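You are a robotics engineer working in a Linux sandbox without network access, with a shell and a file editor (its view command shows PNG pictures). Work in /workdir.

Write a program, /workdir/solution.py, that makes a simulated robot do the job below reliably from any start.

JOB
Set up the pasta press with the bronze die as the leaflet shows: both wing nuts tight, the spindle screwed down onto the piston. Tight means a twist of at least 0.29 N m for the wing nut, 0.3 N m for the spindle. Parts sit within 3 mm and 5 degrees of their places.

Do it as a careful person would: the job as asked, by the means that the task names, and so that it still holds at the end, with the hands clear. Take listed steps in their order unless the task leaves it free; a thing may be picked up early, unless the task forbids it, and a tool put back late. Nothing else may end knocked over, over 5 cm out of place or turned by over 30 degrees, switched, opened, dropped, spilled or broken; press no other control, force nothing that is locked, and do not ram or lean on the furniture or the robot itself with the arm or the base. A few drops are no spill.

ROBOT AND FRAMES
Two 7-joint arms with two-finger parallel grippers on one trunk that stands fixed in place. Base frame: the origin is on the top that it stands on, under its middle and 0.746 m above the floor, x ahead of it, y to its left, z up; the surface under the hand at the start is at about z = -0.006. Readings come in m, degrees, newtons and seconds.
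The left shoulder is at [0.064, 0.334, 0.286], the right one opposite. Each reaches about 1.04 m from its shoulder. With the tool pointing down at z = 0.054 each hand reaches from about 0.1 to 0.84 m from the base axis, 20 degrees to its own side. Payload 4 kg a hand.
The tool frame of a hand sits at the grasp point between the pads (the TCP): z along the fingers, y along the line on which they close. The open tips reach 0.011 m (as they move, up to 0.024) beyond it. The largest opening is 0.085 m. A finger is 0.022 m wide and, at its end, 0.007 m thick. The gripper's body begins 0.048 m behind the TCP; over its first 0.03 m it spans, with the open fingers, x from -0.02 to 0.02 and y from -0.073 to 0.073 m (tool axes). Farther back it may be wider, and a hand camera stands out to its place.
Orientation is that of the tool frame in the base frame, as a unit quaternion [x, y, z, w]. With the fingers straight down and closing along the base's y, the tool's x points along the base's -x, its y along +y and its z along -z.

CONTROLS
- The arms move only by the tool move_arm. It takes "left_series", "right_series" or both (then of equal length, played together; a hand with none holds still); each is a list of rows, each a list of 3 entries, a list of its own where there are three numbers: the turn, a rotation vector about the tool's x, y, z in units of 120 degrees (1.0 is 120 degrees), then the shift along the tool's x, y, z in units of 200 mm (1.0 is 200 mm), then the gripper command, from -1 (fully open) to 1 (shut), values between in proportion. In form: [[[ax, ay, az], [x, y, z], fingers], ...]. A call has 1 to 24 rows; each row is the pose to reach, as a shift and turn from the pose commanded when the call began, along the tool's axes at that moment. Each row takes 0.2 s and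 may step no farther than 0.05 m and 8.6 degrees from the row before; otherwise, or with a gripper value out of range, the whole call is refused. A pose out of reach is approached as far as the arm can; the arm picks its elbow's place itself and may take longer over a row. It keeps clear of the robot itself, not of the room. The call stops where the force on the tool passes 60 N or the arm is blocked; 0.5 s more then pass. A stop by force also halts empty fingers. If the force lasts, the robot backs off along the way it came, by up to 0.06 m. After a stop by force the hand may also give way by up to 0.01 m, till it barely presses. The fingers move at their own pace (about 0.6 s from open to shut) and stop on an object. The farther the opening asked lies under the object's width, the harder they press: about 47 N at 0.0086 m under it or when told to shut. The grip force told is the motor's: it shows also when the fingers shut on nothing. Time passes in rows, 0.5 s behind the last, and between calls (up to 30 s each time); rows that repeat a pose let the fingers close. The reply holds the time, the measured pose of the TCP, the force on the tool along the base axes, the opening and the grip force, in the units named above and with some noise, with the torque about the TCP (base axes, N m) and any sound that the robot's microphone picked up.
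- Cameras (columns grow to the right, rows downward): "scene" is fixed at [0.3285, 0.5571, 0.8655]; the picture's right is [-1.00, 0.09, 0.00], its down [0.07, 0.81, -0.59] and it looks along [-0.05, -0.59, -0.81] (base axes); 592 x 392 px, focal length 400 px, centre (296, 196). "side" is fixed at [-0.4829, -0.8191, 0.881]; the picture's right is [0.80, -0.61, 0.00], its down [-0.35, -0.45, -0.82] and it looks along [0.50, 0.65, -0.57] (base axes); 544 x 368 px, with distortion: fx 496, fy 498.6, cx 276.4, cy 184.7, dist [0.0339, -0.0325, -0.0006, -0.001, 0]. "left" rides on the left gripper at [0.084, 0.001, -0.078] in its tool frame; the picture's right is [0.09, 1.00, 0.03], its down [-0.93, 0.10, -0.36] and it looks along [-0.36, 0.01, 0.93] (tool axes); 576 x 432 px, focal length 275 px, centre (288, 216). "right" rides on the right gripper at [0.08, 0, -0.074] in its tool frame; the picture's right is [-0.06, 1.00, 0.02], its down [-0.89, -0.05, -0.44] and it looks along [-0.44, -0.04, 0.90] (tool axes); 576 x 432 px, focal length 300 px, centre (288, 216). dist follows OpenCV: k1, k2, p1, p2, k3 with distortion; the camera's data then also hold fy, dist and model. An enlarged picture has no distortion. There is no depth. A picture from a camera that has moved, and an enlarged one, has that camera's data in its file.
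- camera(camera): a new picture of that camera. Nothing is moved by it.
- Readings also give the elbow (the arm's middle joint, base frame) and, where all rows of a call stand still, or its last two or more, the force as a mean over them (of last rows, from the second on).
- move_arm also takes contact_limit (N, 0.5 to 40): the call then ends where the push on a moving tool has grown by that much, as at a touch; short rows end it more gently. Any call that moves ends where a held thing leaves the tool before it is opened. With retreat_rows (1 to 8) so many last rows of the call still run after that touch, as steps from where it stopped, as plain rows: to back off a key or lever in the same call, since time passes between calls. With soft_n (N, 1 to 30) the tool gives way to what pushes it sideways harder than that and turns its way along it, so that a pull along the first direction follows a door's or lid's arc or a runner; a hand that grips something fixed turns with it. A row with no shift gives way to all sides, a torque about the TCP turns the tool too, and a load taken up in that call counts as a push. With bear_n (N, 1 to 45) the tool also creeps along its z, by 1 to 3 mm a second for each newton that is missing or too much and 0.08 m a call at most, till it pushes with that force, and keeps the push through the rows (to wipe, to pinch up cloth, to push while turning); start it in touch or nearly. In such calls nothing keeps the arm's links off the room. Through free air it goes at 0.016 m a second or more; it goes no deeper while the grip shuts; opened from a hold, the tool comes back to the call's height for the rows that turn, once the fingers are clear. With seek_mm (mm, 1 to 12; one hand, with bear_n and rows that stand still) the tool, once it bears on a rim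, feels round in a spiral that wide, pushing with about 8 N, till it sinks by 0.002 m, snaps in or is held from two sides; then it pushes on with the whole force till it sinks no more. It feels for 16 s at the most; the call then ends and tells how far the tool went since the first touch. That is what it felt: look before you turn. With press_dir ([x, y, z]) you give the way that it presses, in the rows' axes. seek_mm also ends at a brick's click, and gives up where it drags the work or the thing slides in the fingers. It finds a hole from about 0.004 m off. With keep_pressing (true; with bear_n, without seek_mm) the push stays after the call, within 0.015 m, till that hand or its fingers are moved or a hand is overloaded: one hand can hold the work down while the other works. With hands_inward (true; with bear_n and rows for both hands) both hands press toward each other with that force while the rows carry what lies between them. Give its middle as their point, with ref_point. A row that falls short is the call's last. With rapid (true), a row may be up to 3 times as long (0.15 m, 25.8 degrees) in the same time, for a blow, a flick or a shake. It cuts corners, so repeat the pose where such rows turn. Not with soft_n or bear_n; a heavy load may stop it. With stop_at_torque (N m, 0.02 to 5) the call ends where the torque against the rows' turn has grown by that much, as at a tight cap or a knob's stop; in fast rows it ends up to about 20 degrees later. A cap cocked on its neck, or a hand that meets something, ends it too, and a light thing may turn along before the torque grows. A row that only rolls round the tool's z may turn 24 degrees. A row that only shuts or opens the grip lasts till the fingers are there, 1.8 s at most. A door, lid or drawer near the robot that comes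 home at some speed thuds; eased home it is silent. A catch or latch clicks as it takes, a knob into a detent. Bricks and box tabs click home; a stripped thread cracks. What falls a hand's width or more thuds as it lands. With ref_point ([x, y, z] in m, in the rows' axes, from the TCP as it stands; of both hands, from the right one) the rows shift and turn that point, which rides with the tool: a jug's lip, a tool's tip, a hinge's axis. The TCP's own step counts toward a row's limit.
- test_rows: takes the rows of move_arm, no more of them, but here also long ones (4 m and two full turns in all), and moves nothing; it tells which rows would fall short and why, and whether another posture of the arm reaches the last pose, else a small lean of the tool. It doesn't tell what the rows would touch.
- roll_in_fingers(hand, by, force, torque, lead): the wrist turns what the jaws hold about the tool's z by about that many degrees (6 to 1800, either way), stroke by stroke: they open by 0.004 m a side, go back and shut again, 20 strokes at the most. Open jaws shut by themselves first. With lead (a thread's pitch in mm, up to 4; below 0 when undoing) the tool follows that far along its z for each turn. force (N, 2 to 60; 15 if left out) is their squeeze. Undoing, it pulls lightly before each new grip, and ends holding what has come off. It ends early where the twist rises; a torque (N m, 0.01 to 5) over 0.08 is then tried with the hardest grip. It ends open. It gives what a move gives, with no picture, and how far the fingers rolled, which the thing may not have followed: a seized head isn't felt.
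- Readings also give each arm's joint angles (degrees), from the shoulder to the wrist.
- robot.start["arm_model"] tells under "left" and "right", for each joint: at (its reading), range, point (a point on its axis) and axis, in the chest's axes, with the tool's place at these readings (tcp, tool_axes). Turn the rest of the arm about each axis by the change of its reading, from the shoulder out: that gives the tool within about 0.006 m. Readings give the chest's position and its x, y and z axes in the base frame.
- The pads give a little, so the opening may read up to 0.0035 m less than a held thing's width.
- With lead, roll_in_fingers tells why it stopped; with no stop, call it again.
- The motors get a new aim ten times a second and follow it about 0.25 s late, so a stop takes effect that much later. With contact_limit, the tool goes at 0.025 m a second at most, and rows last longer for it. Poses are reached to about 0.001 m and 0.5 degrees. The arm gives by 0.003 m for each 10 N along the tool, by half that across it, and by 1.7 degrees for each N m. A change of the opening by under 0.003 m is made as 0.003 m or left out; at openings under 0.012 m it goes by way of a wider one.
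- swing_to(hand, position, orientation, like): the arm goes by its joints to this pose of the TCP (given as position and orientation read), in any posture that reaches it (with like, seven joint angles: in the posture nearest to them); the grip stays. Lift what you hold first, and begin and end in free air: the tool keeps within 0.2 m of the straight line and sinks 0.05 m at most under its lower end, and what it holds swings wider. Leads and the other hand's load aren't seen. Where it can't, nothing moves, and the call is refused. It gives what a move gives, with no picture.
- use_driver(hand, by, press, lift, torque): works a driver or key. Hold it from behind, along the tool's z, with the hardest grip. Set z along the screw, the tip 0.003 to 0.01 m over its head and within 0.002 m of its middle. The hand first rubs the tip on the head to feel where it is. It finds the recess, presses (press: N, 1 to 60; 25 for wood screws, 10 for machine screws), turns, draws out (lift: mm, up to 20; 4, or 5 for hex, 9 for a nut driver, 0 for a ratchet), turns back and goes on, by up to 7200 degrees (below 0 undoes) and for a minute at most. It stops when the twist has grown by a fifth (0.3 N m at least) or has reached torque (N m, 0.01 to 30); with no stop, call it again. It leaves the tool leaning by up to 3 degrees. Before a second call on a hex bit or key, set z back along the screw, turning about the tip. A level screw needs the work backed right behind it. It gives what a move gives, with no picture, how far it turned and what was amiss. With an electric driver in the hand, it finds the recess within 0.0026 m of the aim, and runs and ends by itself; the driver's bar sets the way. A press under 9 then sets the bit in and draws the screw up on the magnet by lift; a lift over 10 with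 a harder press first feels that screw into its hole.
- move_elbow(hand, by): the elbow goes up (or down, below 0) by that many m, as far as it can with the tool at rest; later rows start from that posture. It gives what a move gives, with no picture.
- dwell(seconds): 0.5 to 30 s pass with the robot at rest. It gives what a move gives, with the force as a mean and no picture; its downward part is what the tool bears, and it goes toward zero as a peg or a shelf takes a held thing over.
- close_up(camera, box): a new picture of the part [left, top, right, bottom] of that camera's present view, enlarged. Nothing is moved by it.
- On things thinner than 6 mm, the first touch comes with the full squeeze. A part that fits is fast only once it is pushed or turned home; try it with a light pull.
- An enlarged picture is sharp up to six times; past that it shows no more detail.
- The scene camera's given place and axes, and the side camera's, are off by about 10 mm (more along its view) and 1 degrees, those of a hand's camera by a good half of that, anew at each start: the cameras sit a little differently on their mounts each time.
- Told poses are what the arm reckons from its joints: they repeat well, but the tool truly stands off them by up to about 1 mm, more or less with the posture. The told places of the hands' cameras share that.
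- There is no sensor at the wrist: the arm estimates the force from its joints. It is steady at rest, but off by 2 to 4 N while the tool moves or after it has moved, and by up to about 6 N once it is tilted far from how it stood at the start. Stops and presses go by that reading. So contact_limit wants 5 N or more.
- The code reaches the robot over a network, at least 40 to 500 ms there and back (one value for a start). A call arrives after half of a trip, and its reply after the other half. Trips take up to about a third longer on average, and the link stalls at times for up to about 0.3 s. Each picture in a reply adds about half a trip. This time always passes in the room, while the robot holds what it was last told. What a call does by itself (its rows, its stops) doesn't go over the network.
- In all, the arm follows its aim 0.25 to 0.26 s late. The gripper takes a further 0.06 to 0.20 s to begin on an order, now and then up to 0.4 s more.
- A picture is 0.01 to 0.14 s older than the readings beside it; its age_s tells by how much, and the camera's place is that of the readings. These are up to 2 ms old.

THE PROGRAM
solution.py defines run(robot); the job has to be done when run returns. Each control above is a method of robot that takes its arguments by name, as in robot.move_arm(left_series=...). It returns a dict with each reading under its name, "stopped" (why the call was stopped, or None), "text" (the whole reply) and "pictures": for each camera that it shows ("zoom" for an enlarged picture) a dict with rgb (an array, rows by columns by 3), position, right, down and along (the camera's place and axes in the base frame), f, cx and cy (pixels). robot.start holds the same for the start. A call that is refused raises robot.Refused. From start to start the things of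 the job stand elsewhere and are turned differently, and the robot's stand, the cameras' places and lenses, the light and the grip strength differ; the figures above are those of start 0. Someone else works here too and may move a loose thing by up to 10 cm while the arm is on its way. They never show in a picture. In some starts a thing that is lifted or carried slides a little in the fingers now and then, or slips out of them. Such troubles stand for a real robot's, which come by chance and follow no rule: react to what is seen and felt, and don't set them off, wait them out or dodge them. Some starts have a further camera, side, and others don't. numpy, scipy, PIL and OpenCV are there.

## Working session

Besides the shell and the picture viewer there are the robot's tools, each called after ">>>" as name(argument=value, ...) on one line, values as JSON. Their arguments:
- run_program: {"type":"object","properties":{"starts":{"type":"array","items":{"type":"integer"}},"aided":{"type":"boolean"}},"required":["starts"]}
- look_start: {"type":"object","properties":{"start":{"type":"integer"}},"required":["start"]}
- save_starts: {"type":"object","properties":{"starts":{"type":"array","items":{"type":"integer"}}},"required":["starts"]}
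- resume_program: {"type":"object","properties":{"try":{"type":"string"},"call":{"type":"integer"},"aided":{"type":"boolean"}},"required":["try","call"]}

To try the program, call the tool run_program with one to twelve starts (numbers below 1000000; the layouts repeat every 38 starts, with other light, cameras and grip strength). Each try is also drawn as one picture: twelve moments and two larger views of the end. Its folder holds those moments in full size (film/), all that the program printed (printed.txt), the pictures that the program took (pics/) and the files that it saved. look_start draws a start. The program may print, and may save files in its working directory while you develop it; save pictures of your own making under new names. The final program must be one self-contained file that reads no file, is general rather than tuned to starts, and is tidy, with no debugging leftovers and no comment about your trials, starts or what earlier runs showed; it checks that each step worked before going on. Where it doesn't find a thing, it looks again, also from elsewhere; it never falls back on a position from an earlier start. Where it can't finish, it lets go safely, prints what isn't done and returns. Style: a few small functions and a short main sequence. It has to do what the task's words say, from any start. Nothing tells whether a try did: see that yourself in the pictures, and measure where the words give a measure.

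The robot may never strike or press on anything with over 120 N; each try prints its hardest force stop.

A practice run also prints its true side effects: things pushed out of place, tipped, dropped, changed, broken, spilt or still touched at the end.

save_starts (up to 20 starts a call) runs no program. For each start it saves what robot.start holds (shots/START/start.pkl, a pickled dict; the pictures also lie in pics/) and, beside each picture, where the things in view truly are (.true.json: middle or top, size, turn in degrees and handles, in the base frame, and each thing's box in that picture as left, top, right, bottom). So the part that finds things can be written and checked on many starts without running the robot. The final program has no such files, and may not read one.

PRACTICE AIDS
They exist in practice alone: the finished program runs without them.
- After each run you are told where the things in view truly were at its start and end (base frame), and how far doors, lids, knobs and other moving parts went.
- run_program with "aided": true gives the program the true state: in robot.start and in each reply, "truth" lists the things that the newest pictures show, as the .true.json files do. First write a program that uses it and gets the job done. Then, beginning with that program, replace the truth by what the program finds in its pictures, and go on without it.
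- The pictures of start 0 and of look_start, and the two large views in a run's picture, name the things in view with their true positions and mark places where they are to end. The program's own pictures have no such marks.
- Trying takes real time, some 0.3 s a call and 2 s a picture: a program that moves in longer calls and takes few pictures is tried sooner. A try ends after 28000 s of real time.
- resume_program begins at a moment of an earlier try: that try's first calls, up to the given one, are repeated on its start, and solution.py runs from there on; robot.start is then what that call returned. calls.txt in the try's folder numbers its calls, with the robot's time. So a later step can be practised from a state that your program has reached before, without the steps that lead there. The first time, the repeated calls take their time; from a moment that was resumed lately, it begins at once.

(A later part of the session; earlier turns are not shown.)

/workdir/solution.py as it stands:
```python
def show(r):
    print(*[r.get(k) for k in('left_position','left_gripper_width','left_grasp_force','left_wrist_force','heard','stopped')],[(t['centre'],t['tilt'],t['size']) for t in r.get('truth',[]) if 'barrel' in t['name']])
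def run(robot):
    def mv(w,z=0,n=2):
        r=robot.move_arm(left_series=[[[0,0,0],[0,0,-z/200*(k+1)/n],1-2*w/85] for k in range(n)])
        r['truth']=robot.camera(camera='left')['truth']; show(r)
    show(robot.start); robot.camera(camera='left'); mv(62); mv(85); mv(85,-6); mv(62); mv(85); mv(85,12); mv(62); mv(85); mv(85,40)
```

```bash
cd /workdir; wc -l src/*.py; cat build.py
```

```text
   85 src/a_head.py
  181 src/b_shapes.py
  228 src/c_vision.py
  189 src/d_arm.py
   86 src/dev.py
  246 src/e_bench.py
  284 src/f_handling.py
  244 src/g_job.py
   18 src/x_exp.py
   32 src/x_jump.py
    5 src/x_res.py
    3 src/x_state.py
   18 src/x_topple.py
    6 src/x_wing.py
 1625 total
import sys,glob
parts=sorted(glob.glob('/workdir/src/[a-w]_*.py'))+[f'/workdir/src/{n}.py' for n in sys.argv[1:]]
open('/workdir/solution.py','w').write(''.join(open(p).read() for p in parts).rstrip()+'\n')
```

```bash
cd /workdir; cat pl.py; cat src/a_head.py src/b_shapes.py
```

```text
"""offline planner test: pl.py SEED(0 = true places) layouts..."""
from off import *
import off,re
from multiprocessing import Pool
N={'bronze die':'bronze die','loaded barrel':'barrel','parts block':'block','piston':'piston','spindle':'spindle','steel ribbon die':'steel die','wing nut':'wing nut','yoke':'yoke'}
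ST={s:v[0] for s,v in pickle.load(open('cal.pkl','rb')).items()}; LF={}; SP={}
for f in sorted(glob.glob('runs/*/printed.txt')):
    s=int(re.search(r'start(\d+)',f)[1])%38; best=0
    for l in open(f):
        if m:=re.match(r'\s+fit#5 stand p.*q=([\d.]+) \[(.*?) yaw (.*?) tilt',l): ST[s]=shift(*np.array(m[2].split(),float)/1e3)@turn('z',float(m[3]))
class Fake:
    class Refused(Exception): pass
    def __init__(s): s.start=pickle.load(open('shots/0/start.pkl','rb'))
    def test_rows(s,**k): return {'text':''}
LOGS=[]
def put(arm,p): arm.reply=dict(arm.reply); arm.reply[arm.side+'_position']=p[:3,3]; arm.reply[arm.side+'_orientation']=Rotation.from_matrix(p[:3,:3]).as_quat(); arm.last_aim=p; arm.reply[arm.side+'_gripper_width']=arm.grip+.01*bool(arm.load)
def run_(arm,poses,**k):
    if len(poses)>8 and not k:
        bodies=[hand_shape(arm.opening if arm.load else arm.grip)]+[arm.load]*bool(arm.load)
        g=min((gap(b.at(p@b.pose),[o]),o.name) for p in poses[3:] for b in bodies for o in B.obstacles()); bad=sum(not arm.reaches(p) for p in poses)
        if g[0]<.008 or bad: LOGS.append(f"(fly {g[0]*1e3:.0f} {g[1]} unreach {bad})")
    put(arm,poses[-1])
Arm.run=run_; Arm.swing=lambda a,p:put(a,p); Arm.sight=lambda *a:None; Bench.refit=Bench.locate=lambda *a:True; off.check_load=lambda *a:True
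def seize_(t,g):
    a=g.arm; a.grip=g.width-.01; a.load=t.at(inv(g.pose)); put(a,t.pose@g.pose)
    LOGS.append(f"{a.side[0]}{180-tilt(t.pose@g.pose):.0f}"+(f"w{g.width*1e3:.0f}" if t.name=='yoke' else ''))
off.seize=seize_
_pd=put_down
def pd(b,a,g): LOGS.append(f"->{g[0,3]*100:.0f},{g[1,3]*100:.0f}"+(f'T{tilt(g):.0f}' if tilt(g)>1 else '')); _pd(b,a,g); b.loose[-1].pose=g@inv(resting(b.loose[-1],22)) if 1<tilt(g)<45 else g@inv(resting(b.loose[-1],107.5))@resting(b.loose[-1],85.5) if abs(tilt(g)-107.5)<1 else g
off.put_down=pd
def make(s):
    b=Bench(Fake()); T=truth(s); blk=[t for t in T if t['name']=='parts block'][0]; size=blk['size'][0]/.19; z=blk['foot_top_z'][0]
    b.stand=Thing('stand',ST[s].copy(),size); b.stand.pose[2,3]=z
    lf=[t for t in T if t['name']=='leaflet'][0]; L=Thing('leaflet',turn('z',lf['yaw']+90),lf['size'][0]/.4); c=Thing('leaflet',size=L.size).middle()
    L.pose=shift(*lf['centre'][:2],z)@L.pose@shift(-c[0],-c[1]); b.fixed=[b.stand,L]
    for t in T:
        if t['name'] in N:
            th=Thing(N[t['name']],shift(*t['centre'][:2],t['foot_top_z'][0])@turn('z',t['yaw']),size)
            if t['tilt']>20: th.pose=shift(*t['centre'])@turn('zx',t['yaw'],85.5)@shift(z=-.045*size)
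            b.loose.append(th)
    for a in b.arms: a.swing(b.rest(a))
    return b
def one(a):
    global B
    seed,s=a; B=b=make(s); rng=np.random.default_rng(seed*100+s); out=[]; t0=time.time()
    for name,side in [('bronze die',0),('barrel',0),('piston',0),('yoke',0),('wing nut',1),('wing nut',-1),('spindle',0)]:
        LOGS.clear(); th=b.named(name)[0]
        for k in range(50*(seed>0)):
            an=rng.uniform(0,6.3); d=rng.uniform(.05,.1); m=th.middle(); n=th.at(shift(d*np.cos(an),d*np.sin(an),(b.stand.pose-th.pose)[2,3]*(name=='wing nut'))@shift(*m)@turn('z',rng.uniform(-20,20))@shift(*-m)@th.pose)
            if 50<=seed<100: n=th.at(shift(*m)@shift(*rng.uniform(-.02,.02,2)*(name!='wing nut'))@turn('z',rng.uniform(0,360))@shift(*-m))
            if 50<=seed<100 and name=='wing nut': th.pose=n.pose; break
            if seed>=100 and name in FALLEN: n.pose=shift(*n.middle()[:2],b.stand.pose[2,3])@turn('z',rng.uniform(0,360))@resting(n,rng.choice(FALLEN[name]) if name!='spindle' else 85.5)@turn('z',rng.uniform(-19,19)*(name=='wing nut'))
            if gap(n,b.others(th))>.02 and gap(n,[Thing("trunk")])>.02 and n.middle()[0]>.03: th.pose=n.pose; break
        level,dip,spins=SEATS[name]; goals=[b.stand.spot(ROD_SPACING*side,0,level)@turn('z',x) for x in spins]; m=th.middle()
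        try:
            arm,goal=take(b,name,goals); hover(b,arm,shift(z=(dip+4)*MM)@goal); p=let_go(arm); p.pose=goal; b.built.append(p)
        except Trouble as e: LOGS.append(f'FAIL@{m[0]*1e3:.0f},{m[1]*1e3:.0f} {str(e)[-12:]}'); [b.loose.append(let_go(a)) for a in b.arms if a.load]; th=b.named(name)[0]; b.loose.remove(th); th.pose=goals[0]; b.built.append(th)
        out.append(name[:2]+':'+' '.join(LOGS))
    return f"{seed}/{s} {time.time()-t0:.0f}s "+' | '.join(out)
if __name__=='__main__':
    jobs=[(int(k),int(s)) for k in sys.argv[1].split(',') for s in (sys.argv[2:] or sorted(ST))]
    for r in Pool(2).imap(one,jobs): print(r,flush=True)
"""Sets up the pasta press: die, barrel, piston, yoke, two wing nuts, spindle.

Things are found by matching the edges of simple shape models in the pictures of the hand
cameras, which are first calibrated on the press's stand. Poses are 4 x 4 matrices in the
base frame. Lengths are in metres and angles in degrees; shapes are given in millimetres.
"""
import contextlib
import functools
import itertools
from dataclasses import dataclass, field, replace

import cv2
import numpy as np
from numpy.linalg import inv, norm
from scipy.spatial import ConvexHull
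from scipy.spatial.transform import Rotation

MM = 0.001
BOTH = (1, -1)


class Trouble(Exception):
    """A step did not work."""


# ---------------------------------------------------------------- poses

def shift(x=0.0, y=0.0, z=0.0):
    pose = np.eye(4)
    pose[:3, 3] = x, y, z
    return pose


def turn(axes, *angles):
    """Turns about the named axes, each carried along by the turns before it."""
    pose = np.eye(4)
    for axis, angle in zip(axes, np.radians(angles)):
        i, j = {"x": (1, 2), "y": (2, 0), "z": (0, 1)}[axis]
        cos, sin = np.cos(angle), np.sin(angle)
        pose[:, [i, j]] = pose[:, [i, j]] @ [[cos, -sin], [sin, cos]]
    return pose


def make_pose(position, rotation):
    pose = shift(*position)
    pose[:3, :3] = rotation.as_matrix()
    return pose


def from_vector(vector):
    return make_pose(vector[:3], Rotation.from_rotvec(vector[3:], degrees=True))


def to_vector(pose):
    return np.r_[pose[:3, 3], Rotation.from_matrix(pose[:3, :3]).as_rotvec(degrees=True)]


def apply(pose, points):
    return np.asarray(points) @ pose[:3, :3].T + pose[:3, 3]


def apart(a, b):
    return norm(a[:3, 3] - b[:3, 3])


def tilt(pose):
    return np.degrees(np.arccos(np.clip(pose[2, 2], -1, 1)))


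def pointing_down(point, yaw, pitch=0.0):
    return shift(*point) @ turn("zy", yaw, 180 + pitch)


def stride(start, end, step=0.035, angle=8.0):
    """How many rows the way from start to end takes."""
    way = to_vector(inv(start) @ end)
    return max(norm(way[:3]) / step, norm(way[3:]) / angle)


def line(start, end, step=0.04, angle=8.4):
    """Evenly spaced poses after start, up to end."""
    way, count = to_vector(inv(start) @ end), int(stride(start, end, step, angle)) + 1
    return [start @ from_vector(way * k / count) for k in range(1, count + 1)]


# ---------------------------------------------------------------- shapes

# A colour is a range of hues and a range of saturations.
BRASS, BRONZE, WOOD = (27, 65, 0.25, 1), (15, 62, 0.25, 1), (5, 35, 0.2, 1)
PAINT, GREY = (-55, 32, 0.17, 1), (-180, 180, 0, 0.2)


@dataclass(eq=False)
class Solid:
    """A profile of (radius, height) pairs swept round a rectangle with these half sides."""
    profile: list
    core: tuple = (0, 0)
    at: tuple = (0, 0, 0)
    lean: float = 0
    colour: tuple = None
    hole: bool = False

    def __post_init__(self):
        self.radii, self.levels = np.transpose(self.profile).astype(float)
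        self.frame = shift(*self.at) @ turn("y", self.lean)

    def distance(self, points):
        points = apply(inv(self.frame), points)
        x, y = abs(points[..., 0]) - self.core[0], abs(points[..., 1]) - self.core[1]
        z = points[..., 2]
        side = np.hypot(np.maximum(x, 0), np.maximum(y, 0)) + np.minimum(np.maximum(x, y), 0)
        side -= np.interp(z, self.levels, self.radii)
        ends = np.maximum(self.levels[0] - z, z - self.levels[-1])
        return np.where(ends < 0.1, side, np.inf) if self.hole else np.maximum(side, ends)

    def ring(self, radius, level):
        """Short strokes (pairs of points) round the solid at one level."""
        angles = (np.arange(129) + 0.5) * np.pi / 64
        circle = np.c_[np.cos(angles), np.sin(angles)]
        outline = radius * circle + self.core * np.sign(circle)
        arc = np.r_[0, np.cumsum(norm(np.diff(outline, axis=0), axis=1))]
        stops = np.linspace(0, arc[-1], 4 * int(1.2 * arc[-1] ** 0.5), endpoint=False)[:, None] + [0, 0.1]
        return np.dstack([*(np.interp(stops, arc, side) for side in outline.T), np.full(stops.shape, level)])

    def rims(self):
        return apply(self.frame, np.vstack([self.ring(*corner) for corner in self.profile]))

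    def edges(self, eye):
        """The rims, and the flanks that a round solid shows to the eye."""
        x, y, _ = apply(inv(self.frame), eye)
        strokes = [self.rims]
        for (radius, low), (_, high) in itertools.pairwise(self.profile):
            if self.hole or any(self.core) or high - low < 4 or np.hypot(x, y) <= radius:
                continue
            for angle in np.arctan2(y, x) + np.arccos(radius / np.hypot(x, y)) * np.array([1, -1]):
                heights = np.arange(low + 1.5, high - 1, 2.5)[:, None, None] + [[0], [0.1]]
                foot = radius * np.array([np.cos(angle), np.sin(angle), 0])
                strokes.append(apply(self.frame, foot + heights * [0, 0, 1]))
        return np.vstack(strokes)


class Ball(Solid):
    def distance(self, points):
        return norm(points - self.at, axis=-1) - self.radii[0]

    def edges(self, eye):
        facing = Rotation.align_vectors([eye - self.at], [[0, 0, 1]])[0]
        return apply(make_pose(self.at, facing), self.ring(*self.profile[0]))


class Plate(Solid):
    """A convex outline of (x, z) corners, as thick as the core is wide."""

    def sides(self):
        return ConvexHull(self.profile).equations.T

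    def distance(self, points):
        return np.maximum((points[..., ::2] @ self.sides[:2] + self.sides[2]).max(axis=-1), abs(points[..., 1]) - self.core[1])

    def rims(self):
        corners = np.arange(len(self.profile))
        stops = np.arange(0.1, len(corners), 0.2)[:, None] + [0, 0.01]
        x, z = (np.interp(stops, corners, side, period=len(corners)) for side in (self.radii, self.levels))
        return np.vstack([np.dstack([x, np.full(x.shape, s * self.core[1]), z]) for s in BOTH])


def box(half_x, half_y, low, high, corner=0.5, **options):
    return Solid([(corner, low), (corner, high)], (half_x - corner, half_y - corner), **options)


def rod(radius, *levels, **options):
    return Solid([(radius, level) for level in levels], **options)


DIE = [(24.2, 0), (25, 0.8), (25, 13.2), (24.2, 14)]
WING = [(7, 2), (14, 6), (20.4, 13.5), (20.4, 21.3), (15.2, 22.5), (7, 11.5)]
SHAPES = {
    "stand": [box(84, 48, 0, 7, 10), box(70, 38, 44, 56, 8, colour=PAINT),
              Solid([(21, 44), (21, 51), (25.5, 51), (25.5, 54.5), (26.6, 56)], hole=True),
              *(Solid([(4, 56), (4, 152), (3, 153.5)], at=(56 * s, 0, 0)) for s in BOTH),
              *(rod(7, 7, 8, at=(72 * s, 36 * t, 0)) for s in BOTH for t in BOTH)],
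    "bronze die": [Solid(DIE, colour=BRONZE)],
    "steel die": [Solid(DIE, colour=GREY)],
    "barrel": [Solid([(30, 0), (30, 12), (27, 15), (27, 70), (28, 71), (28, 76)], colour=BRASS),
               Solid([(23.4, 51), (23.4, 74.7), (24.7, 76)], hole=True), Solid([(26.8, 0), (25.5, 1.5), (25.5, 9)], hole=True)],
    "piston": [Solid([(22.3, 0), (23.3, 1), (23.3, 11), (22.3, 12)], colour=GREY), Solid([(7, 12), (7, 34.5), (5.5, 36)])],
    "yoke": [box(68, 22, 0, 12, 9, colour=PAINT), Solid([(15, 12), (15, 29), (14, 30)], colour=BRASS),
             rod(8, 0, 30, hole=True), *(rod(4.3, 0, 12, at=(56 * s, 0, 0), hole=True) for s in BOTH)],
    "wing nut": [Solid([(8.5, 0), (8.5, 11.2), (7.8, 12)], colour=BRONZE), rod(4.3, 0, 12, hole=True),
                 *(Plate(np.array(WING) * (s, 1), (0, 1.7), colour=BRONZE) for s in BOTH)],
    "spindle": [Solid([(5.5, 0), (7.5, 2), (7.5, 70)], colour=GREY),
                Solid([(11.7, 70), (13, 71.3), (13, 88.7), (11.7, 90)], colour=BRASS),
                rod(4.5, -37, 37, at=(0, 0, 80), lean=90),
                *(Ball([(7, 0)], at=(42 * s, 0, 80)) for s in BOTH)],
    "block": [box(95, 32, 0, 34, 3, colour=WOOD)],
    "table": [box(900, 900, -50, 0), box(50, 900, 0, 900, at=(490, 0, 0)), box(900, 50, 0, 900, at=(0, 710, 0)),
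              box(100, 250, 0, 210, at=(380, -560, 0))],
    "trunk": [rod(54, 0, 35, 70), box(74, 27, 70, 107, 5),
              *(rod(50, *range(0, 700, 50), at=(60, 330 * s, 0)) for s in BOTH)],
    "leaflet": [box(141, 200, -2, 0, at=(66, 0, 125), lean=-62),
                box(33, 56, -10, 0, at=(21, -95, 40), lean=-62, colour=PAINT)],
}


@dataclass(eq=False)
class Thing:
    """A shape of some size at some pose."""
    name: str
    pose: np.ndarray = field(default_factory=shift)
    size: float = 1.0
    solids: list = None

    def __post_init__(self):
        self.solids = self.solids or SHAPES[self.name]

    @property
    def frame(self):
        """Takes the shape's millimetres to the base frame."""
        return self.pose @ np.diag([self.size * MM] * 3 + [1])

    @property
    def is_round(self):
        return not any(any(solid.core + solid.at) for solid in self.solids)

    def spot(self, x=0, y=0, z=0):
        return self.pose @ shift(*np.array([x, y, z]) * self.size * MM)

    def at(self, pose):
        return replace(self, pose=pose)

    def points(self):
        return apply(self.frame, np.vstack([solid.rims[:, 0] for solid in self.solids]))

    def middle(self):
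        points = self.points()
        return (points.min(axis=0) + points.max(axis=0)) / 2

    def distance(self, points):
        points = apply(inv(self.frame), points)
        body = np.min([solid.distance(points) for solid in self.solids if not solid.hole], axis=0)
        holes = [-solid.distance(points) for solid in self.solids if solid.hole]
        return np.max([body, *holes], axis=0) * self.size * MM

    def edges(self, eye, others=()):
        """The strokes along the edges that the eye can see past the thing itself and the others."""
        strokes = apply(self.frame, np.vstack([s.edges(apply(inv(self.frame), eye)) for s in self.solids]))
        lengths = np.geomspace(5e-4, min(0.15, 0.6 * norm(eye - strokes.mean(axis=(0, 1)))), 50)
        for thing in (self, *others):
            sight = eye - strokes[:, :1]
            rays = strokes[:, :1] + sight / norm(sight, axis=2, keepdims=True) * lengths[:, None]
            strokes = strokes[(thing.distance(rays) > -0.1 * MM).all(axis=1)]
        return strokes


def gap(thing, others):
    """The least distance between a thing and any of the others."""
    points, least = thing.points(), 1.0
    for other in others:
        distance = other.distance(points).min()
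        least = min(least, distance, thing.distance(other.points()).min() if distance < 0.04 else 1.0)
    return least
```

```bash
cd /workdir; cat src/c_vision.py src/d_arm.py
```

```text
# ---------------------------------------------------------------- vision

FRAME = np.array([576, 432])

# How well a thing's edges must agree with the pictures for it to count as seen, and as surely seen.
SEEN, SURE = 0.55, 0.68
FEWEST_STROKES = 90
SMALL_SPINS, ALL_SPINS = (0, 9, -9), range(0, 180, 12)


def edge_field(image):
    """The edges of an image as complex numbers: twice their angle, with a strength of 0 to 1."""
    slope = (cv2.Sobel(image, -1, 1, 0) + 1j * cv2.Sobel(image, -1, 0, 1)) / 8
    edges = -(slope ** 2).mean(axis=2)
    return edges * (1 / (abs(edges) + (0.012 * (image.mean(axis=2) + 40)) ** 2))


def sample(image, pixels, outside=0.0):
    return cv2.remap(image, pixels.astype(np.float32), None, cv2.INTER_LINEAR, borderValue=[outside] * 3)


def has_colour(image, colour):
    hue, saturation, _ = cv2.split(cv2.cvtColor(image, cv2.COLOR_RGB2HSV))
    hue = (hue + 180) % 360 - 180
    return (colour[0] <= hue) & (hue <= colour[1]) & (colour[2] <= saturation) & (saturation <= colour[3])


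def directions(strokes):
    """The directions of strokes in their first two coordinates, as complex numbers."""
    along = (strokes[:, 1, :2] - strokes[:, 0, :2]) @ [1, 1j]
    return along / (abs(along) + 1e-12)


def told_pose(data):
    return make_pose(data["position"], Rotation.from_matrix(np.c_[data["right"], data["down"], data["along"]]))


class Picture:
    """A picture from a hand's camera."""

    def __init__(self, data, arm):
        self.arm, self.hand, self.told = arm, arm.hand, arm.offset @ told_pose(data)
        self.focal, self.centre = data["f"], np.array([data["cx"], data["cy"]]) - 0.5
        self.image = cv2.GaussianBlur(data["rgb"].astype(np.float32) + 1, (0, 0), 0.9)

    @property
    def camera(self):
        return self.told @ self.arm.camera_error

    def project(self, points):
        points = apply(inv(self.camera), points)
        return self.centre + self.focal * points[..., :2] / np.maximum(points[..., 2:], 0.01)

    def scenery(self):
        """The image without its colour cast, and with the fingers blanked out."""
        image = self.image / np.median(self.image / self.image.mean(axis=2, keepdims=True), axis=(0, 1))
        for solid in self.hand.solids[-8:]:
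            corners = self.project(apply(self.hand.frame, solid.rims[:, 0]))
            cv2.fillConvexPoly(image, cv2.convexHull(corners.astype(np.int32)), [np.nan] * 3)
        return image


class Map:
    """The pictures laid onto level planes, in which things are sought by their shape from above."""

    def __init__(self, pictures, middle, reach, cell):
        self.pictures, self.cell, self.floor = pictures, cell, middle[2]
        sides = [centre + np.arange(-half, half, cell) for centre, half in zip(middle, reach)]
        self.grid = np.dstack(np.meshgrid(*sides, self.floor))
        self.layers = {}
        self.on_table = (cv2.blur(self.layer(0, GREY), [round(0.25 / cell)] * 2) > 0.4) & (self.grid[..., 0] > 0)

    def layer(self, level, colour):
        """The mean edges, or the mean share of a colour, so many double cells over the floor."""
        total, count = 0, 0
        for picture in self.pictures:
            image = sample(picture.scenery, picture.project(self.grid + [0, 0, 2 * level * self.cell]), np.nan)
            edges = edge_field(image)
            seen = np.isfinite(edges)
            total = total + np.where(seen, has_colour(np.nan_to_num(image), colour) if colour else edges, 0)
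            count = count + seen
        return (total / np.maximum(count, 1)).astype(np.float32 if colour else np.complex64)

    def gather(self, cells, points, colour=None):
        """For each point of a shape, what the layers hold there when the shape is put at each of the cells."""
        for x, y, z in np.rint(points / self.cell / [1, 1, 2]).astype(int):
            if (z, colour) not in self.layers:
                self.layers[z, colour] = self.layer(z, colour)
            yield self.layers[z, colour].take(cells + y * self.grid.shape[1] + x, mode="clip")

    def covered(self, things):
        mask = np.zeros(self.grid.shape[:2], np.uint8)
        for thing in things:
            corners = (thing.points() - self.grid[0, 0])[:, :2] / self.cell
            cv2.fillConvexPoly(mask, cv2.convexHull(corners.astype(np.int32)), 1)
        return mask > 0

    def find(self, thing, poses, others=(), support=None):
        """Tries the poses all over the table or the support, clear of the others; gives the best score and the thing as found."""
        grid = self.grid.reshape(-1, 3)
        free = np.flatnonzero((self.covered([support]) if support else self.on_table) & ~self.covered(others))
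        best = 0.0, thing
        for face, yaws in poses:
            shape = thing.at(face)
            strokes = shape.edges(np.array([0, 0, 3.0]))
            strokes = strokes[np.ptp(strokes[..., 2], axis=1) < 0.9 * norm(np.ptp(strokes, axis=1), axis=1)]
            strokes = strokes[::len(strokes) // 150 + 1]
            patches = colour_patches(shape)
            for yaw in yaws:
                spin = turn("z", yaw)
                cells, shares = free, np.ones(len(free))
                for colour, points in patches.items():
                    shares = shares * (sum(self.gather(cells, apply(spin, points), colour)) / len(points)) ** (1 / len(patches))
                    cells, shares = cells[shares > 0.4], shares[shares > 0.4]
                turned = apply(spin, strokes)
                wanted = directions(turned).conj().astype(np.complex64) ** 2
                scores = shares ** 0.5 * sum(map(np.multiply, self.gather(cells, turned[:, 0]), wanted)).real / len(turned)
                if scores.max(initial=0) > best[0]:
                    best = scores.max(), thing.at(shift(*grid[cells[scores.argmax()]]) @ spin @ face)
        return best


def colour_patches(thing):
    """For each colour of a thing, a dozen points that show it from above."""
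    low, high = thing.points().min(axis=0), thing.points().max(axis=0)
    places = np.random.default_rng(0).uniform(low, high, (500, 1, 3)) * [1, 1, 0]
    columns = places + np.linspace(high[2], low[2], 60)[:, None] * [0, 0, 1]
    inside = thing.distance(columns) < -MM
    tops = columns[np.arange(len(columns)), inside.argmax(axis=1)][inside.any(axis=1)]
    patches = {}
    for colour in (BRASS, BRONZE, PAINT, WOOD, GREY):
        within = [s.distance(apply(inv(thing.frame), tops)) < 0 for s in thing.solids if s.colour == colour]
        if np.any(within):
            patches[colour] = tops[np.any(within, axis=0)][:12]
    return patches


class Outline:
    """The edges of a thing that one picture should show."""

    def __init__(self, thing, picture, others):
        strokes = thing.edges(picture.camera[:3, 3], [picture.hand, *others])
        strokes = strokes[(abs(picture.project(strokes[:, 0]) - FRAME / 2) < FRAME / 2 - 4).all(axis=1)]
        self.thing, self.picture, self.strokes = thing, picture, apply(inv(thing.frame), strokes)
        self.zoom = picture.focal / apart(thing.pose, picture.camera)
        self.along = directions(picture.project(strokes))
        self.across = np.c_[self.along.imag, -self.along.real]

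    def pixels(self):
        return self.picture.project(apply(self.thing.frame, self.strokes[:, 0]))

    def support(self, slides, blur=0.7):
        """How well the picture's edges run along each stroke (columns) for each slide of it (rows)."""
        edges = edge_field(self.picture.image)
        edges = cv2.GaussianBlur(np.dstack([edges.real, edges.imag]), (0, 0), blur)
        return (sample(edges, self.pixels() + slides * self.zoom) @ [1, 1j] * self.along.conj() ** 2).real

    def agreement(self):
        return self.support(np.linspace(-0.6, 0.6, 7)[:, None, None] * MM * self.across).max(axis=0).mean()

    def rough_misses(self, slack):
        """The misses across the edges, and their weights, from the best slide of the whole outline."""
        slides = np.array(list(itertools.product(np.linspace(-slack, slack, 31), repeat=2)))
        best = slides[self.support(slides[:, None], max(0.7, slack * self.zoom / 25)).sum(axis=1).argmax()]
        return self.across @ best * self.zoom, np.ones(len(self.across))

    def fine_misses(self, spread):
        """The misses across the edges, and their weights, from the sharp changes near each stroke."""
        spread = max(spread * self.zoom, 0.7)
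        steps = np.arange(-int(6 * spread) - 4, int(6 * spread) + 5) / 2
        cuts = sample(self.picture.image, self.pixels()[:, None] + self.across[:, None] * steps[:, None])
        change = norm(cuts[:, 2:] - cuts[:, :-2], axis=2) / (cuts.mean(axis=(1, 2))[:, None] + 40)
        before, peak, after = change[:, :-2], change[:, 1:-1], change[:, 2:]
        places = steps[2:-2] + 0.25 * np.clip((after - before) / np.maximum(2 * peak - before - after, 1e-6), -1, 1)
        weights = ((peak >= before) & (peak > after)) * peak ** 3 / (peak ** 2 + 0.036 ** 2)
        weights = weights * np.exp(-0.5 * (places / spread) ** 2)
        total = weights.sum(axis=1) + 1e-9
        return (weights * places).sum(axis=1) / total, total / (total + 0.03)


def fit(thing, pictures, freedom, slack, others=(), pivot=None):
    """Moves a thing onto its edges in the pictures and tells how well they agree, from 0 to 1.

    freedom: how far it may shift (3) and turn (3) in the pivot's axes, how much its size may change,
    and how far the camera may shift (3) and turn (3) on its mount. slack: how far off it may be.
    """
    freedom = np.r_[freedom, np.zeros(13 - len(freedom))]
    free, arm = np.flatnonzero(freedom), pictures[0].arm
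    pose, size, camera_error = thing.pose, thing.size, arm.camera_error
    pivot = shift(*pose[:3, 3]) if pivot is None else pivot

    def adopt(values):
        change = np.zeros(13)
        change[free] = values * freedom[free]
        thing.pose, thing.size = pivot @ from_vector(change[:6]) @ inv(pivot) @ pose, size + change[6]
        arm.camera_error = camera_error @ from_vector(change[7:])
        return np.concatenate([(o.pixels() * o.across).sum(axis=1) for o in outlines])

    values, unit = np.zeros(len(free)), np.eye(len(free))
    for spreads in ([0], [1.5, 1.5, 1, 1, 0.7, 0.7], [0.5] * 4 + [0.3] * 6):
        outlines = [o for o in (Outline(thing, p, others) for p in pictures) if len(o.strokes) > FEWEST_STROKES]
        if not outlines:
            return 0.0
        for spread in np.array(spreads) * MM:
            misses, weights = np.hstack([o.fine_misses(spread) if spread else o.rough_misses(slack) for o in outlines])
            noise = np.concatenate([np.full(len(o.strokes), 2 * np.hypot(o.zoom * (spread or MM), 0.7)) for o in outlines])
            weights = np.sqrt(weights) / noise
            here = adopt(values)
            slopes = np.transpose([(adopt(values + 1e-3 * axis) - here) / 1e-3 * weights for axis in unit])
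            values += np.linalg.lstsq(np.r_[slopes, unit], np.r_[misses * weights, -values], rcond=None)[0]
            adopt(values)
    return float(np.mean([o.agreement() for o in outlines]))


def recognise(thing, pictures, freedom, slack, others=(), pivot=None, spins=SMALL_SPINS):
    """Notes the exact pose of a thing that is about where it should be, if perhaps spun; gives the agreement, or 0."""
    pivot = shift(*thing.middle()) if pivot is None else pivot
    if thing.is_round and tilt(inv(pivot) @ thing.pose) < 20:
        spins, freedom = [0], freedom[:5]
    start, best = thing.pose, SEEN
    for spin, nod in itertools.product(spins, (0, 5, -5) if freedom[4] > 1 else [0]):
        guess = thing.at(pivot @ turn("y", nod) @ inv(pivot) @ start @ turn("z", spin))
        if (agreement := fit(guess, pictures, freedom, slack, others, pivot)) > best + 0.02:
            thing.pose, best = guess.pose, agreement
    return best if best > SEEN else 0.0


# ---------------------------------------------------------------- arms

SHOULDER = np.array([0.06, 0.33, 0.286])
UPPER_ARM, FOREARM, WRIST = 0.4208, 0.3143, 0.3095
LEAST_ANGLES, MOST_ANGLES = np.array([[0, 0, 0, 15, 0, 10, 0], [120, 120, 0, 142, 90, 113, 160]])
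FULLY_OPEN = 0.085
TOUCH = 8
PLAY = np.array([0.6 * MM] * 3 + [0.3] * 3)


def finger_reach(opening):
    """How far the fingertips stand out beyond the TCP."""
    return np.sqrt(0.05715 ** 2 - (opening / 2 - 0.0062) ** 2) - 0.0328


@functools.cache
def hand_shape(opening):
    half, tip = opening / 2 / MM, finger_reach(opening) / MM
    solids = [box(20, 44, -90, -48, 5), rod(40, -125, -105, -85), rod(47, *range(-365, -120, 30)),
              box(20, 20, -104, -62, 5, at=(83, 0, 0)), box(25, 45, -155, -120, 5, at=(57, 0, 0)),
              box(12, 18, -102, -62, 3, at=(-45, 0, 0))]
    for s in BOTH:
        solids += [box(11, 3.3, tip - 38, tip, at=(0, s * (half + 3.3), 0)),
                   box(8, 3.3, tip - 42, tip - 6, at=(0, s * (half + 9.6), 0)),
                   box(18, 17, -60, tip - 40, 3, at=(0, s * (half + 17), 0)),
                   box(18, 12, -100, tip - 58, 3, at=(0, s * (50 + 0.28 * half), 0))]
    return Thing("hand", solids=solids)


class Arm:
    """One arm with its camera.

    load is the thing in its fingers, at its pose in the tool frame. offset makes its poses agree with the other arm's.
    """

    def __init__(self, robot, side):
        self.robot, self.side, self.sign = robot, side, 1 if side == "left" else -1
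        self.reply, self.grip, self.load = robot.start, FULLY_OPEN, None
        self.shoulder, self.offset = SHOULDER * [1, self.sign, 1], np.eye(4)
        data = robot.start["pictures"][side]
        self.mount, self.focal = inv(self.pose) @ told_pose(data), data["f"]
        self.camera_error, self.last_aim, self.caution = np.eye(4), self.pose, {}

    def reading(self, name):
        return np.array(self.reply[f"{self.side}_{name}"])

    @property
    def pose(self):
        return self.offset @ make_pose(self.reading("position"), Rotation.from_quat(self.reading("orientation")))

    @property
    def aim(self):
        """The commanded pose, from which rows count: it lies within the motors' play of the measured one."""
        return self.pose @ from_vector(np.clip(to_vector(inv(self.pose) @ self.last_aim), -PLAY, PLAY))

    @property
    def opening(self):
        return float(self.reading("gripper_width"))

    @property
    def hand(self):
        return hand_shape(self.opening).at(self.pose)

    @property
    def carried(self):
        return self.load.at(self.pose @ self.load.pose)

    def polar(self, pose):
        """A pose as the wrist's heading, reach and height, the tool's lean, and its roll from the heading."""
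        x, y, z = apply(pose, [0, 0, -WRIST]) - self.shoulder
        heading = np.degrees(np.arctan2(y, x))
        relative = turn("xz", 180, -heading) @ pose
        return np.r_[heading, np.hypot(x, y), z, Rotation.from_matrix(relative[:3, :3]).as_euler("XYZ", degrees=True)]

    def from_polar(self, heading, reach, height, *angles):
        wrist = shift(*self.shoulder) @ turn("z", heading) @ shift(reach, 0, height)
        return wrist @ turn("xxyz", 180, *angles) @ shift(z=WRIST)

    def roll(self, pose):
        return self.polar(pose)[5]

    def joints_for(self, pose):
        """Roughly the joint angles that reach a pose with the elbow up."""
        heading, reach, height, *_ = self.polar(pose)
        cosine = (reach ** 2 + height ** 2 - UPPER_ARM ** 2 - FOREARM ** 2) / (2 * UPPER_ARM * FOREARM)
        bend = np.arccos(np.clip(cosine, -1, 1))
        lean = np.arctan2(reach, height) - np.arctan2(FOREARM * np.sin(bend), UPPER_ARM + FOREARM * np.cos(bend))
        lean, bend = np.degrees([lean, bend])
        hand = turn("yz", -lean - bend, -heading) @ pose
        swivel, roll = self.sign * np.degrees(np.arctan2([hand[1, 2], -hand[2, 1]], [hand[0, 2], hand[2, 0]]))
        return np.array([-self.sign * heading, lean, 0, bend, swivel, tilt(hand), roll])

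    def reaches(self, pose):
        _, reach, _, _, _, roll = self.polar(pose)
        joints = abs(self.joints_for(pose))
        return reach > 0.15 and abs(roll) < 160 and all(LEAST_ANGLES <= joints) and all(joints <= MOST_ANGLES)

    def eased(self, pose, level):
        """An upright pose at that level which is near the given one and well within reach."""
        heading, reach, _, _, _, roll = self.polar(pose)
        return self.from_polar(*np.clip([heading, reach], [-55, 0.3], [55, 0.5]), level + WRIST - SHOULDER[2], 0, 0, 0.8 * roll)

    def arc(self, *stops):
        """Poses that lead from stop to stop round the shoulder and never roll the wrist through its limit."""
        path = []
        for first, last in itertools.pairwise(map(self.polar, stops)):
            samples = [self.from_polar(*values) for values in np.linspace(first, last, 21)]
            count = 20 * max(stride(a, b) for a, b in itertools.pairwise(samples))
            path += [self.from_polar(*values) for values in np.linspace(first, last, int(count) + 2)[1:]]
        return path

    def ways(self, goal):
        """Ways to a goal, each as rise, passage and descent: first direct ones, then such as lead through easy poses."""
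        for most_rise, level in itertools.product((0.4, 0.1, 0.01), np.arange(0.06, 0.42, 0.03)):
            up, down = (shift(z=np.clip(level - pose[2, 3], 0, most_rise)) @ pose for pose in (self.pose, goal))
            between = [self.eased(pose, level) for pose in (up, down) if most_rise < 0.4]
            yield self.arc(self.pose, up), self.arc(up, *between, down), self.arc(down, goal)

    def rows(self, poses):
        ways = [to_vector(inv(self.aim) @ pose) for pose in poses]
        for before, way in itertools.pairwise(ways):
            if norm(way[3:] - before[3:]) > 180:
                way[3:] *= 1 - 360 / norm(way[3:])
        fingers = float(np.clip(1 - 2 * self.grip / FULLY_OPEN, -1, 1))
        return {f"{self.side}_series": [[list(way[3:] / 120), list(way[:3] / 0.2), fingers] for way in ways]}

    def can_follow(self, path):
        chosen = np.linspace(len(path) - 1, 0, 24).astype(int)[::-1]
        return "short" not in self.robot.test_rows(**self.rows([path[k] for k in chosen]))["text"]

    def run(self, poses, **options):
        """Takes the TCP through the poses, a row for each; gives the reason if it was stopped."""
        while poses:
            poses = line(self.aim, poses[0]) + poses[1:]
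            batch, poses = poses[:24], poses[24:]
            self.reply = self.robot.move_arm(**self.rows(batch), **options)
            reason = self.reply["stopped"] or (apart(self.pose, batch[-1]) > 0.05 and "out of reach")
            self.last_aim = self.pose if reason else batch[-1]
            if reason:
                return reason
        return None

    def go(self, poses, **options):
        """Runs through the poses and makes sure of the last. An arm that has once bumped feels its way from then on."""
        for way in (poses + poses[-1:], poses[-1:], poses[-1:]):
            if reason := self.run(way, **(self.caution | options)):
                if "passed its limit" in reason:
                    self.caution = {"contact_limit": 20}
                raise Trouble(f"the {self.side} arm stopped: {reason}")
            if apart(self.pose, poses[-1]) < 1.1 * MM:
                return
        if apart(self.pose, poses[-1]) > 3 * MM:
            raise Trouble(f"the {self.side} arm fell short")

        self.grip = opening
        self.run([self.aim] * 2)

    def swing(self, pose):
        """Goes to the pose in the posture that joints_for assumes."""
        orientation = Rotation.from_matrix(pose[:3, :3]).as_quat()
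        with contextlib.suppress(self.robot.Refused):
            self.reply = self.robot.swing_to(hand=self.side, position=list(pose[:3, 3]), orientation=list(orientation),
                                             like=list(self.joints_for(pose)))
            self.last_aim = self.pose

    def twist(self, angle, step, pivot=shift(), **options):
        """Turns the hand clockwise, a step in each row, about the z axis of a pivot in the tool frame."""
        angles = np.linspace(0, angle, int(abs(angle) / step) + 2)[1:]
        return self.run([self.aim @ pivot @ turn("z", a) @ inv(pivot) for a in angles], **options)

    def viewpoint(self, target, distance, yaw, pitch):
        """The tool pose that has the target in the middle of the picture."""
        return pointing_down(target, yaw * self.sign, pitch) @ shift(*-apply(self.mount, [0, 0, distance]))

    def look(self, target=None, width=None):
        """A whole picture, or one that is about so wide round a target."""
        if width is None:
            return Picture(self.robot.camera(camera=self.side)["pictures"][self.side], self)
        x, y, depth = apply(inv(self.pose @ self.mount @ self.camera_error), target)
        half = FRAME / 2 * np.clip(width * self.focal / depth / FRAME[0], 1 / 6, 1)
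        middle = np.clip(FRAME / 2 + self.focal * np.array([x, y]) / depth, half, FRAME - half)
        reply = self.robot.close_up(camera=self.side, box=np.r_[middle - half, middle + half].tolist())
        return Picture(reply["pictures"]["zoom"], self)

    def sight(self, thing):
        return self.look(thing.middle(), 2.7 * norm(thing.points() - thing.middle(), axis=1).max() + 0.03)
```

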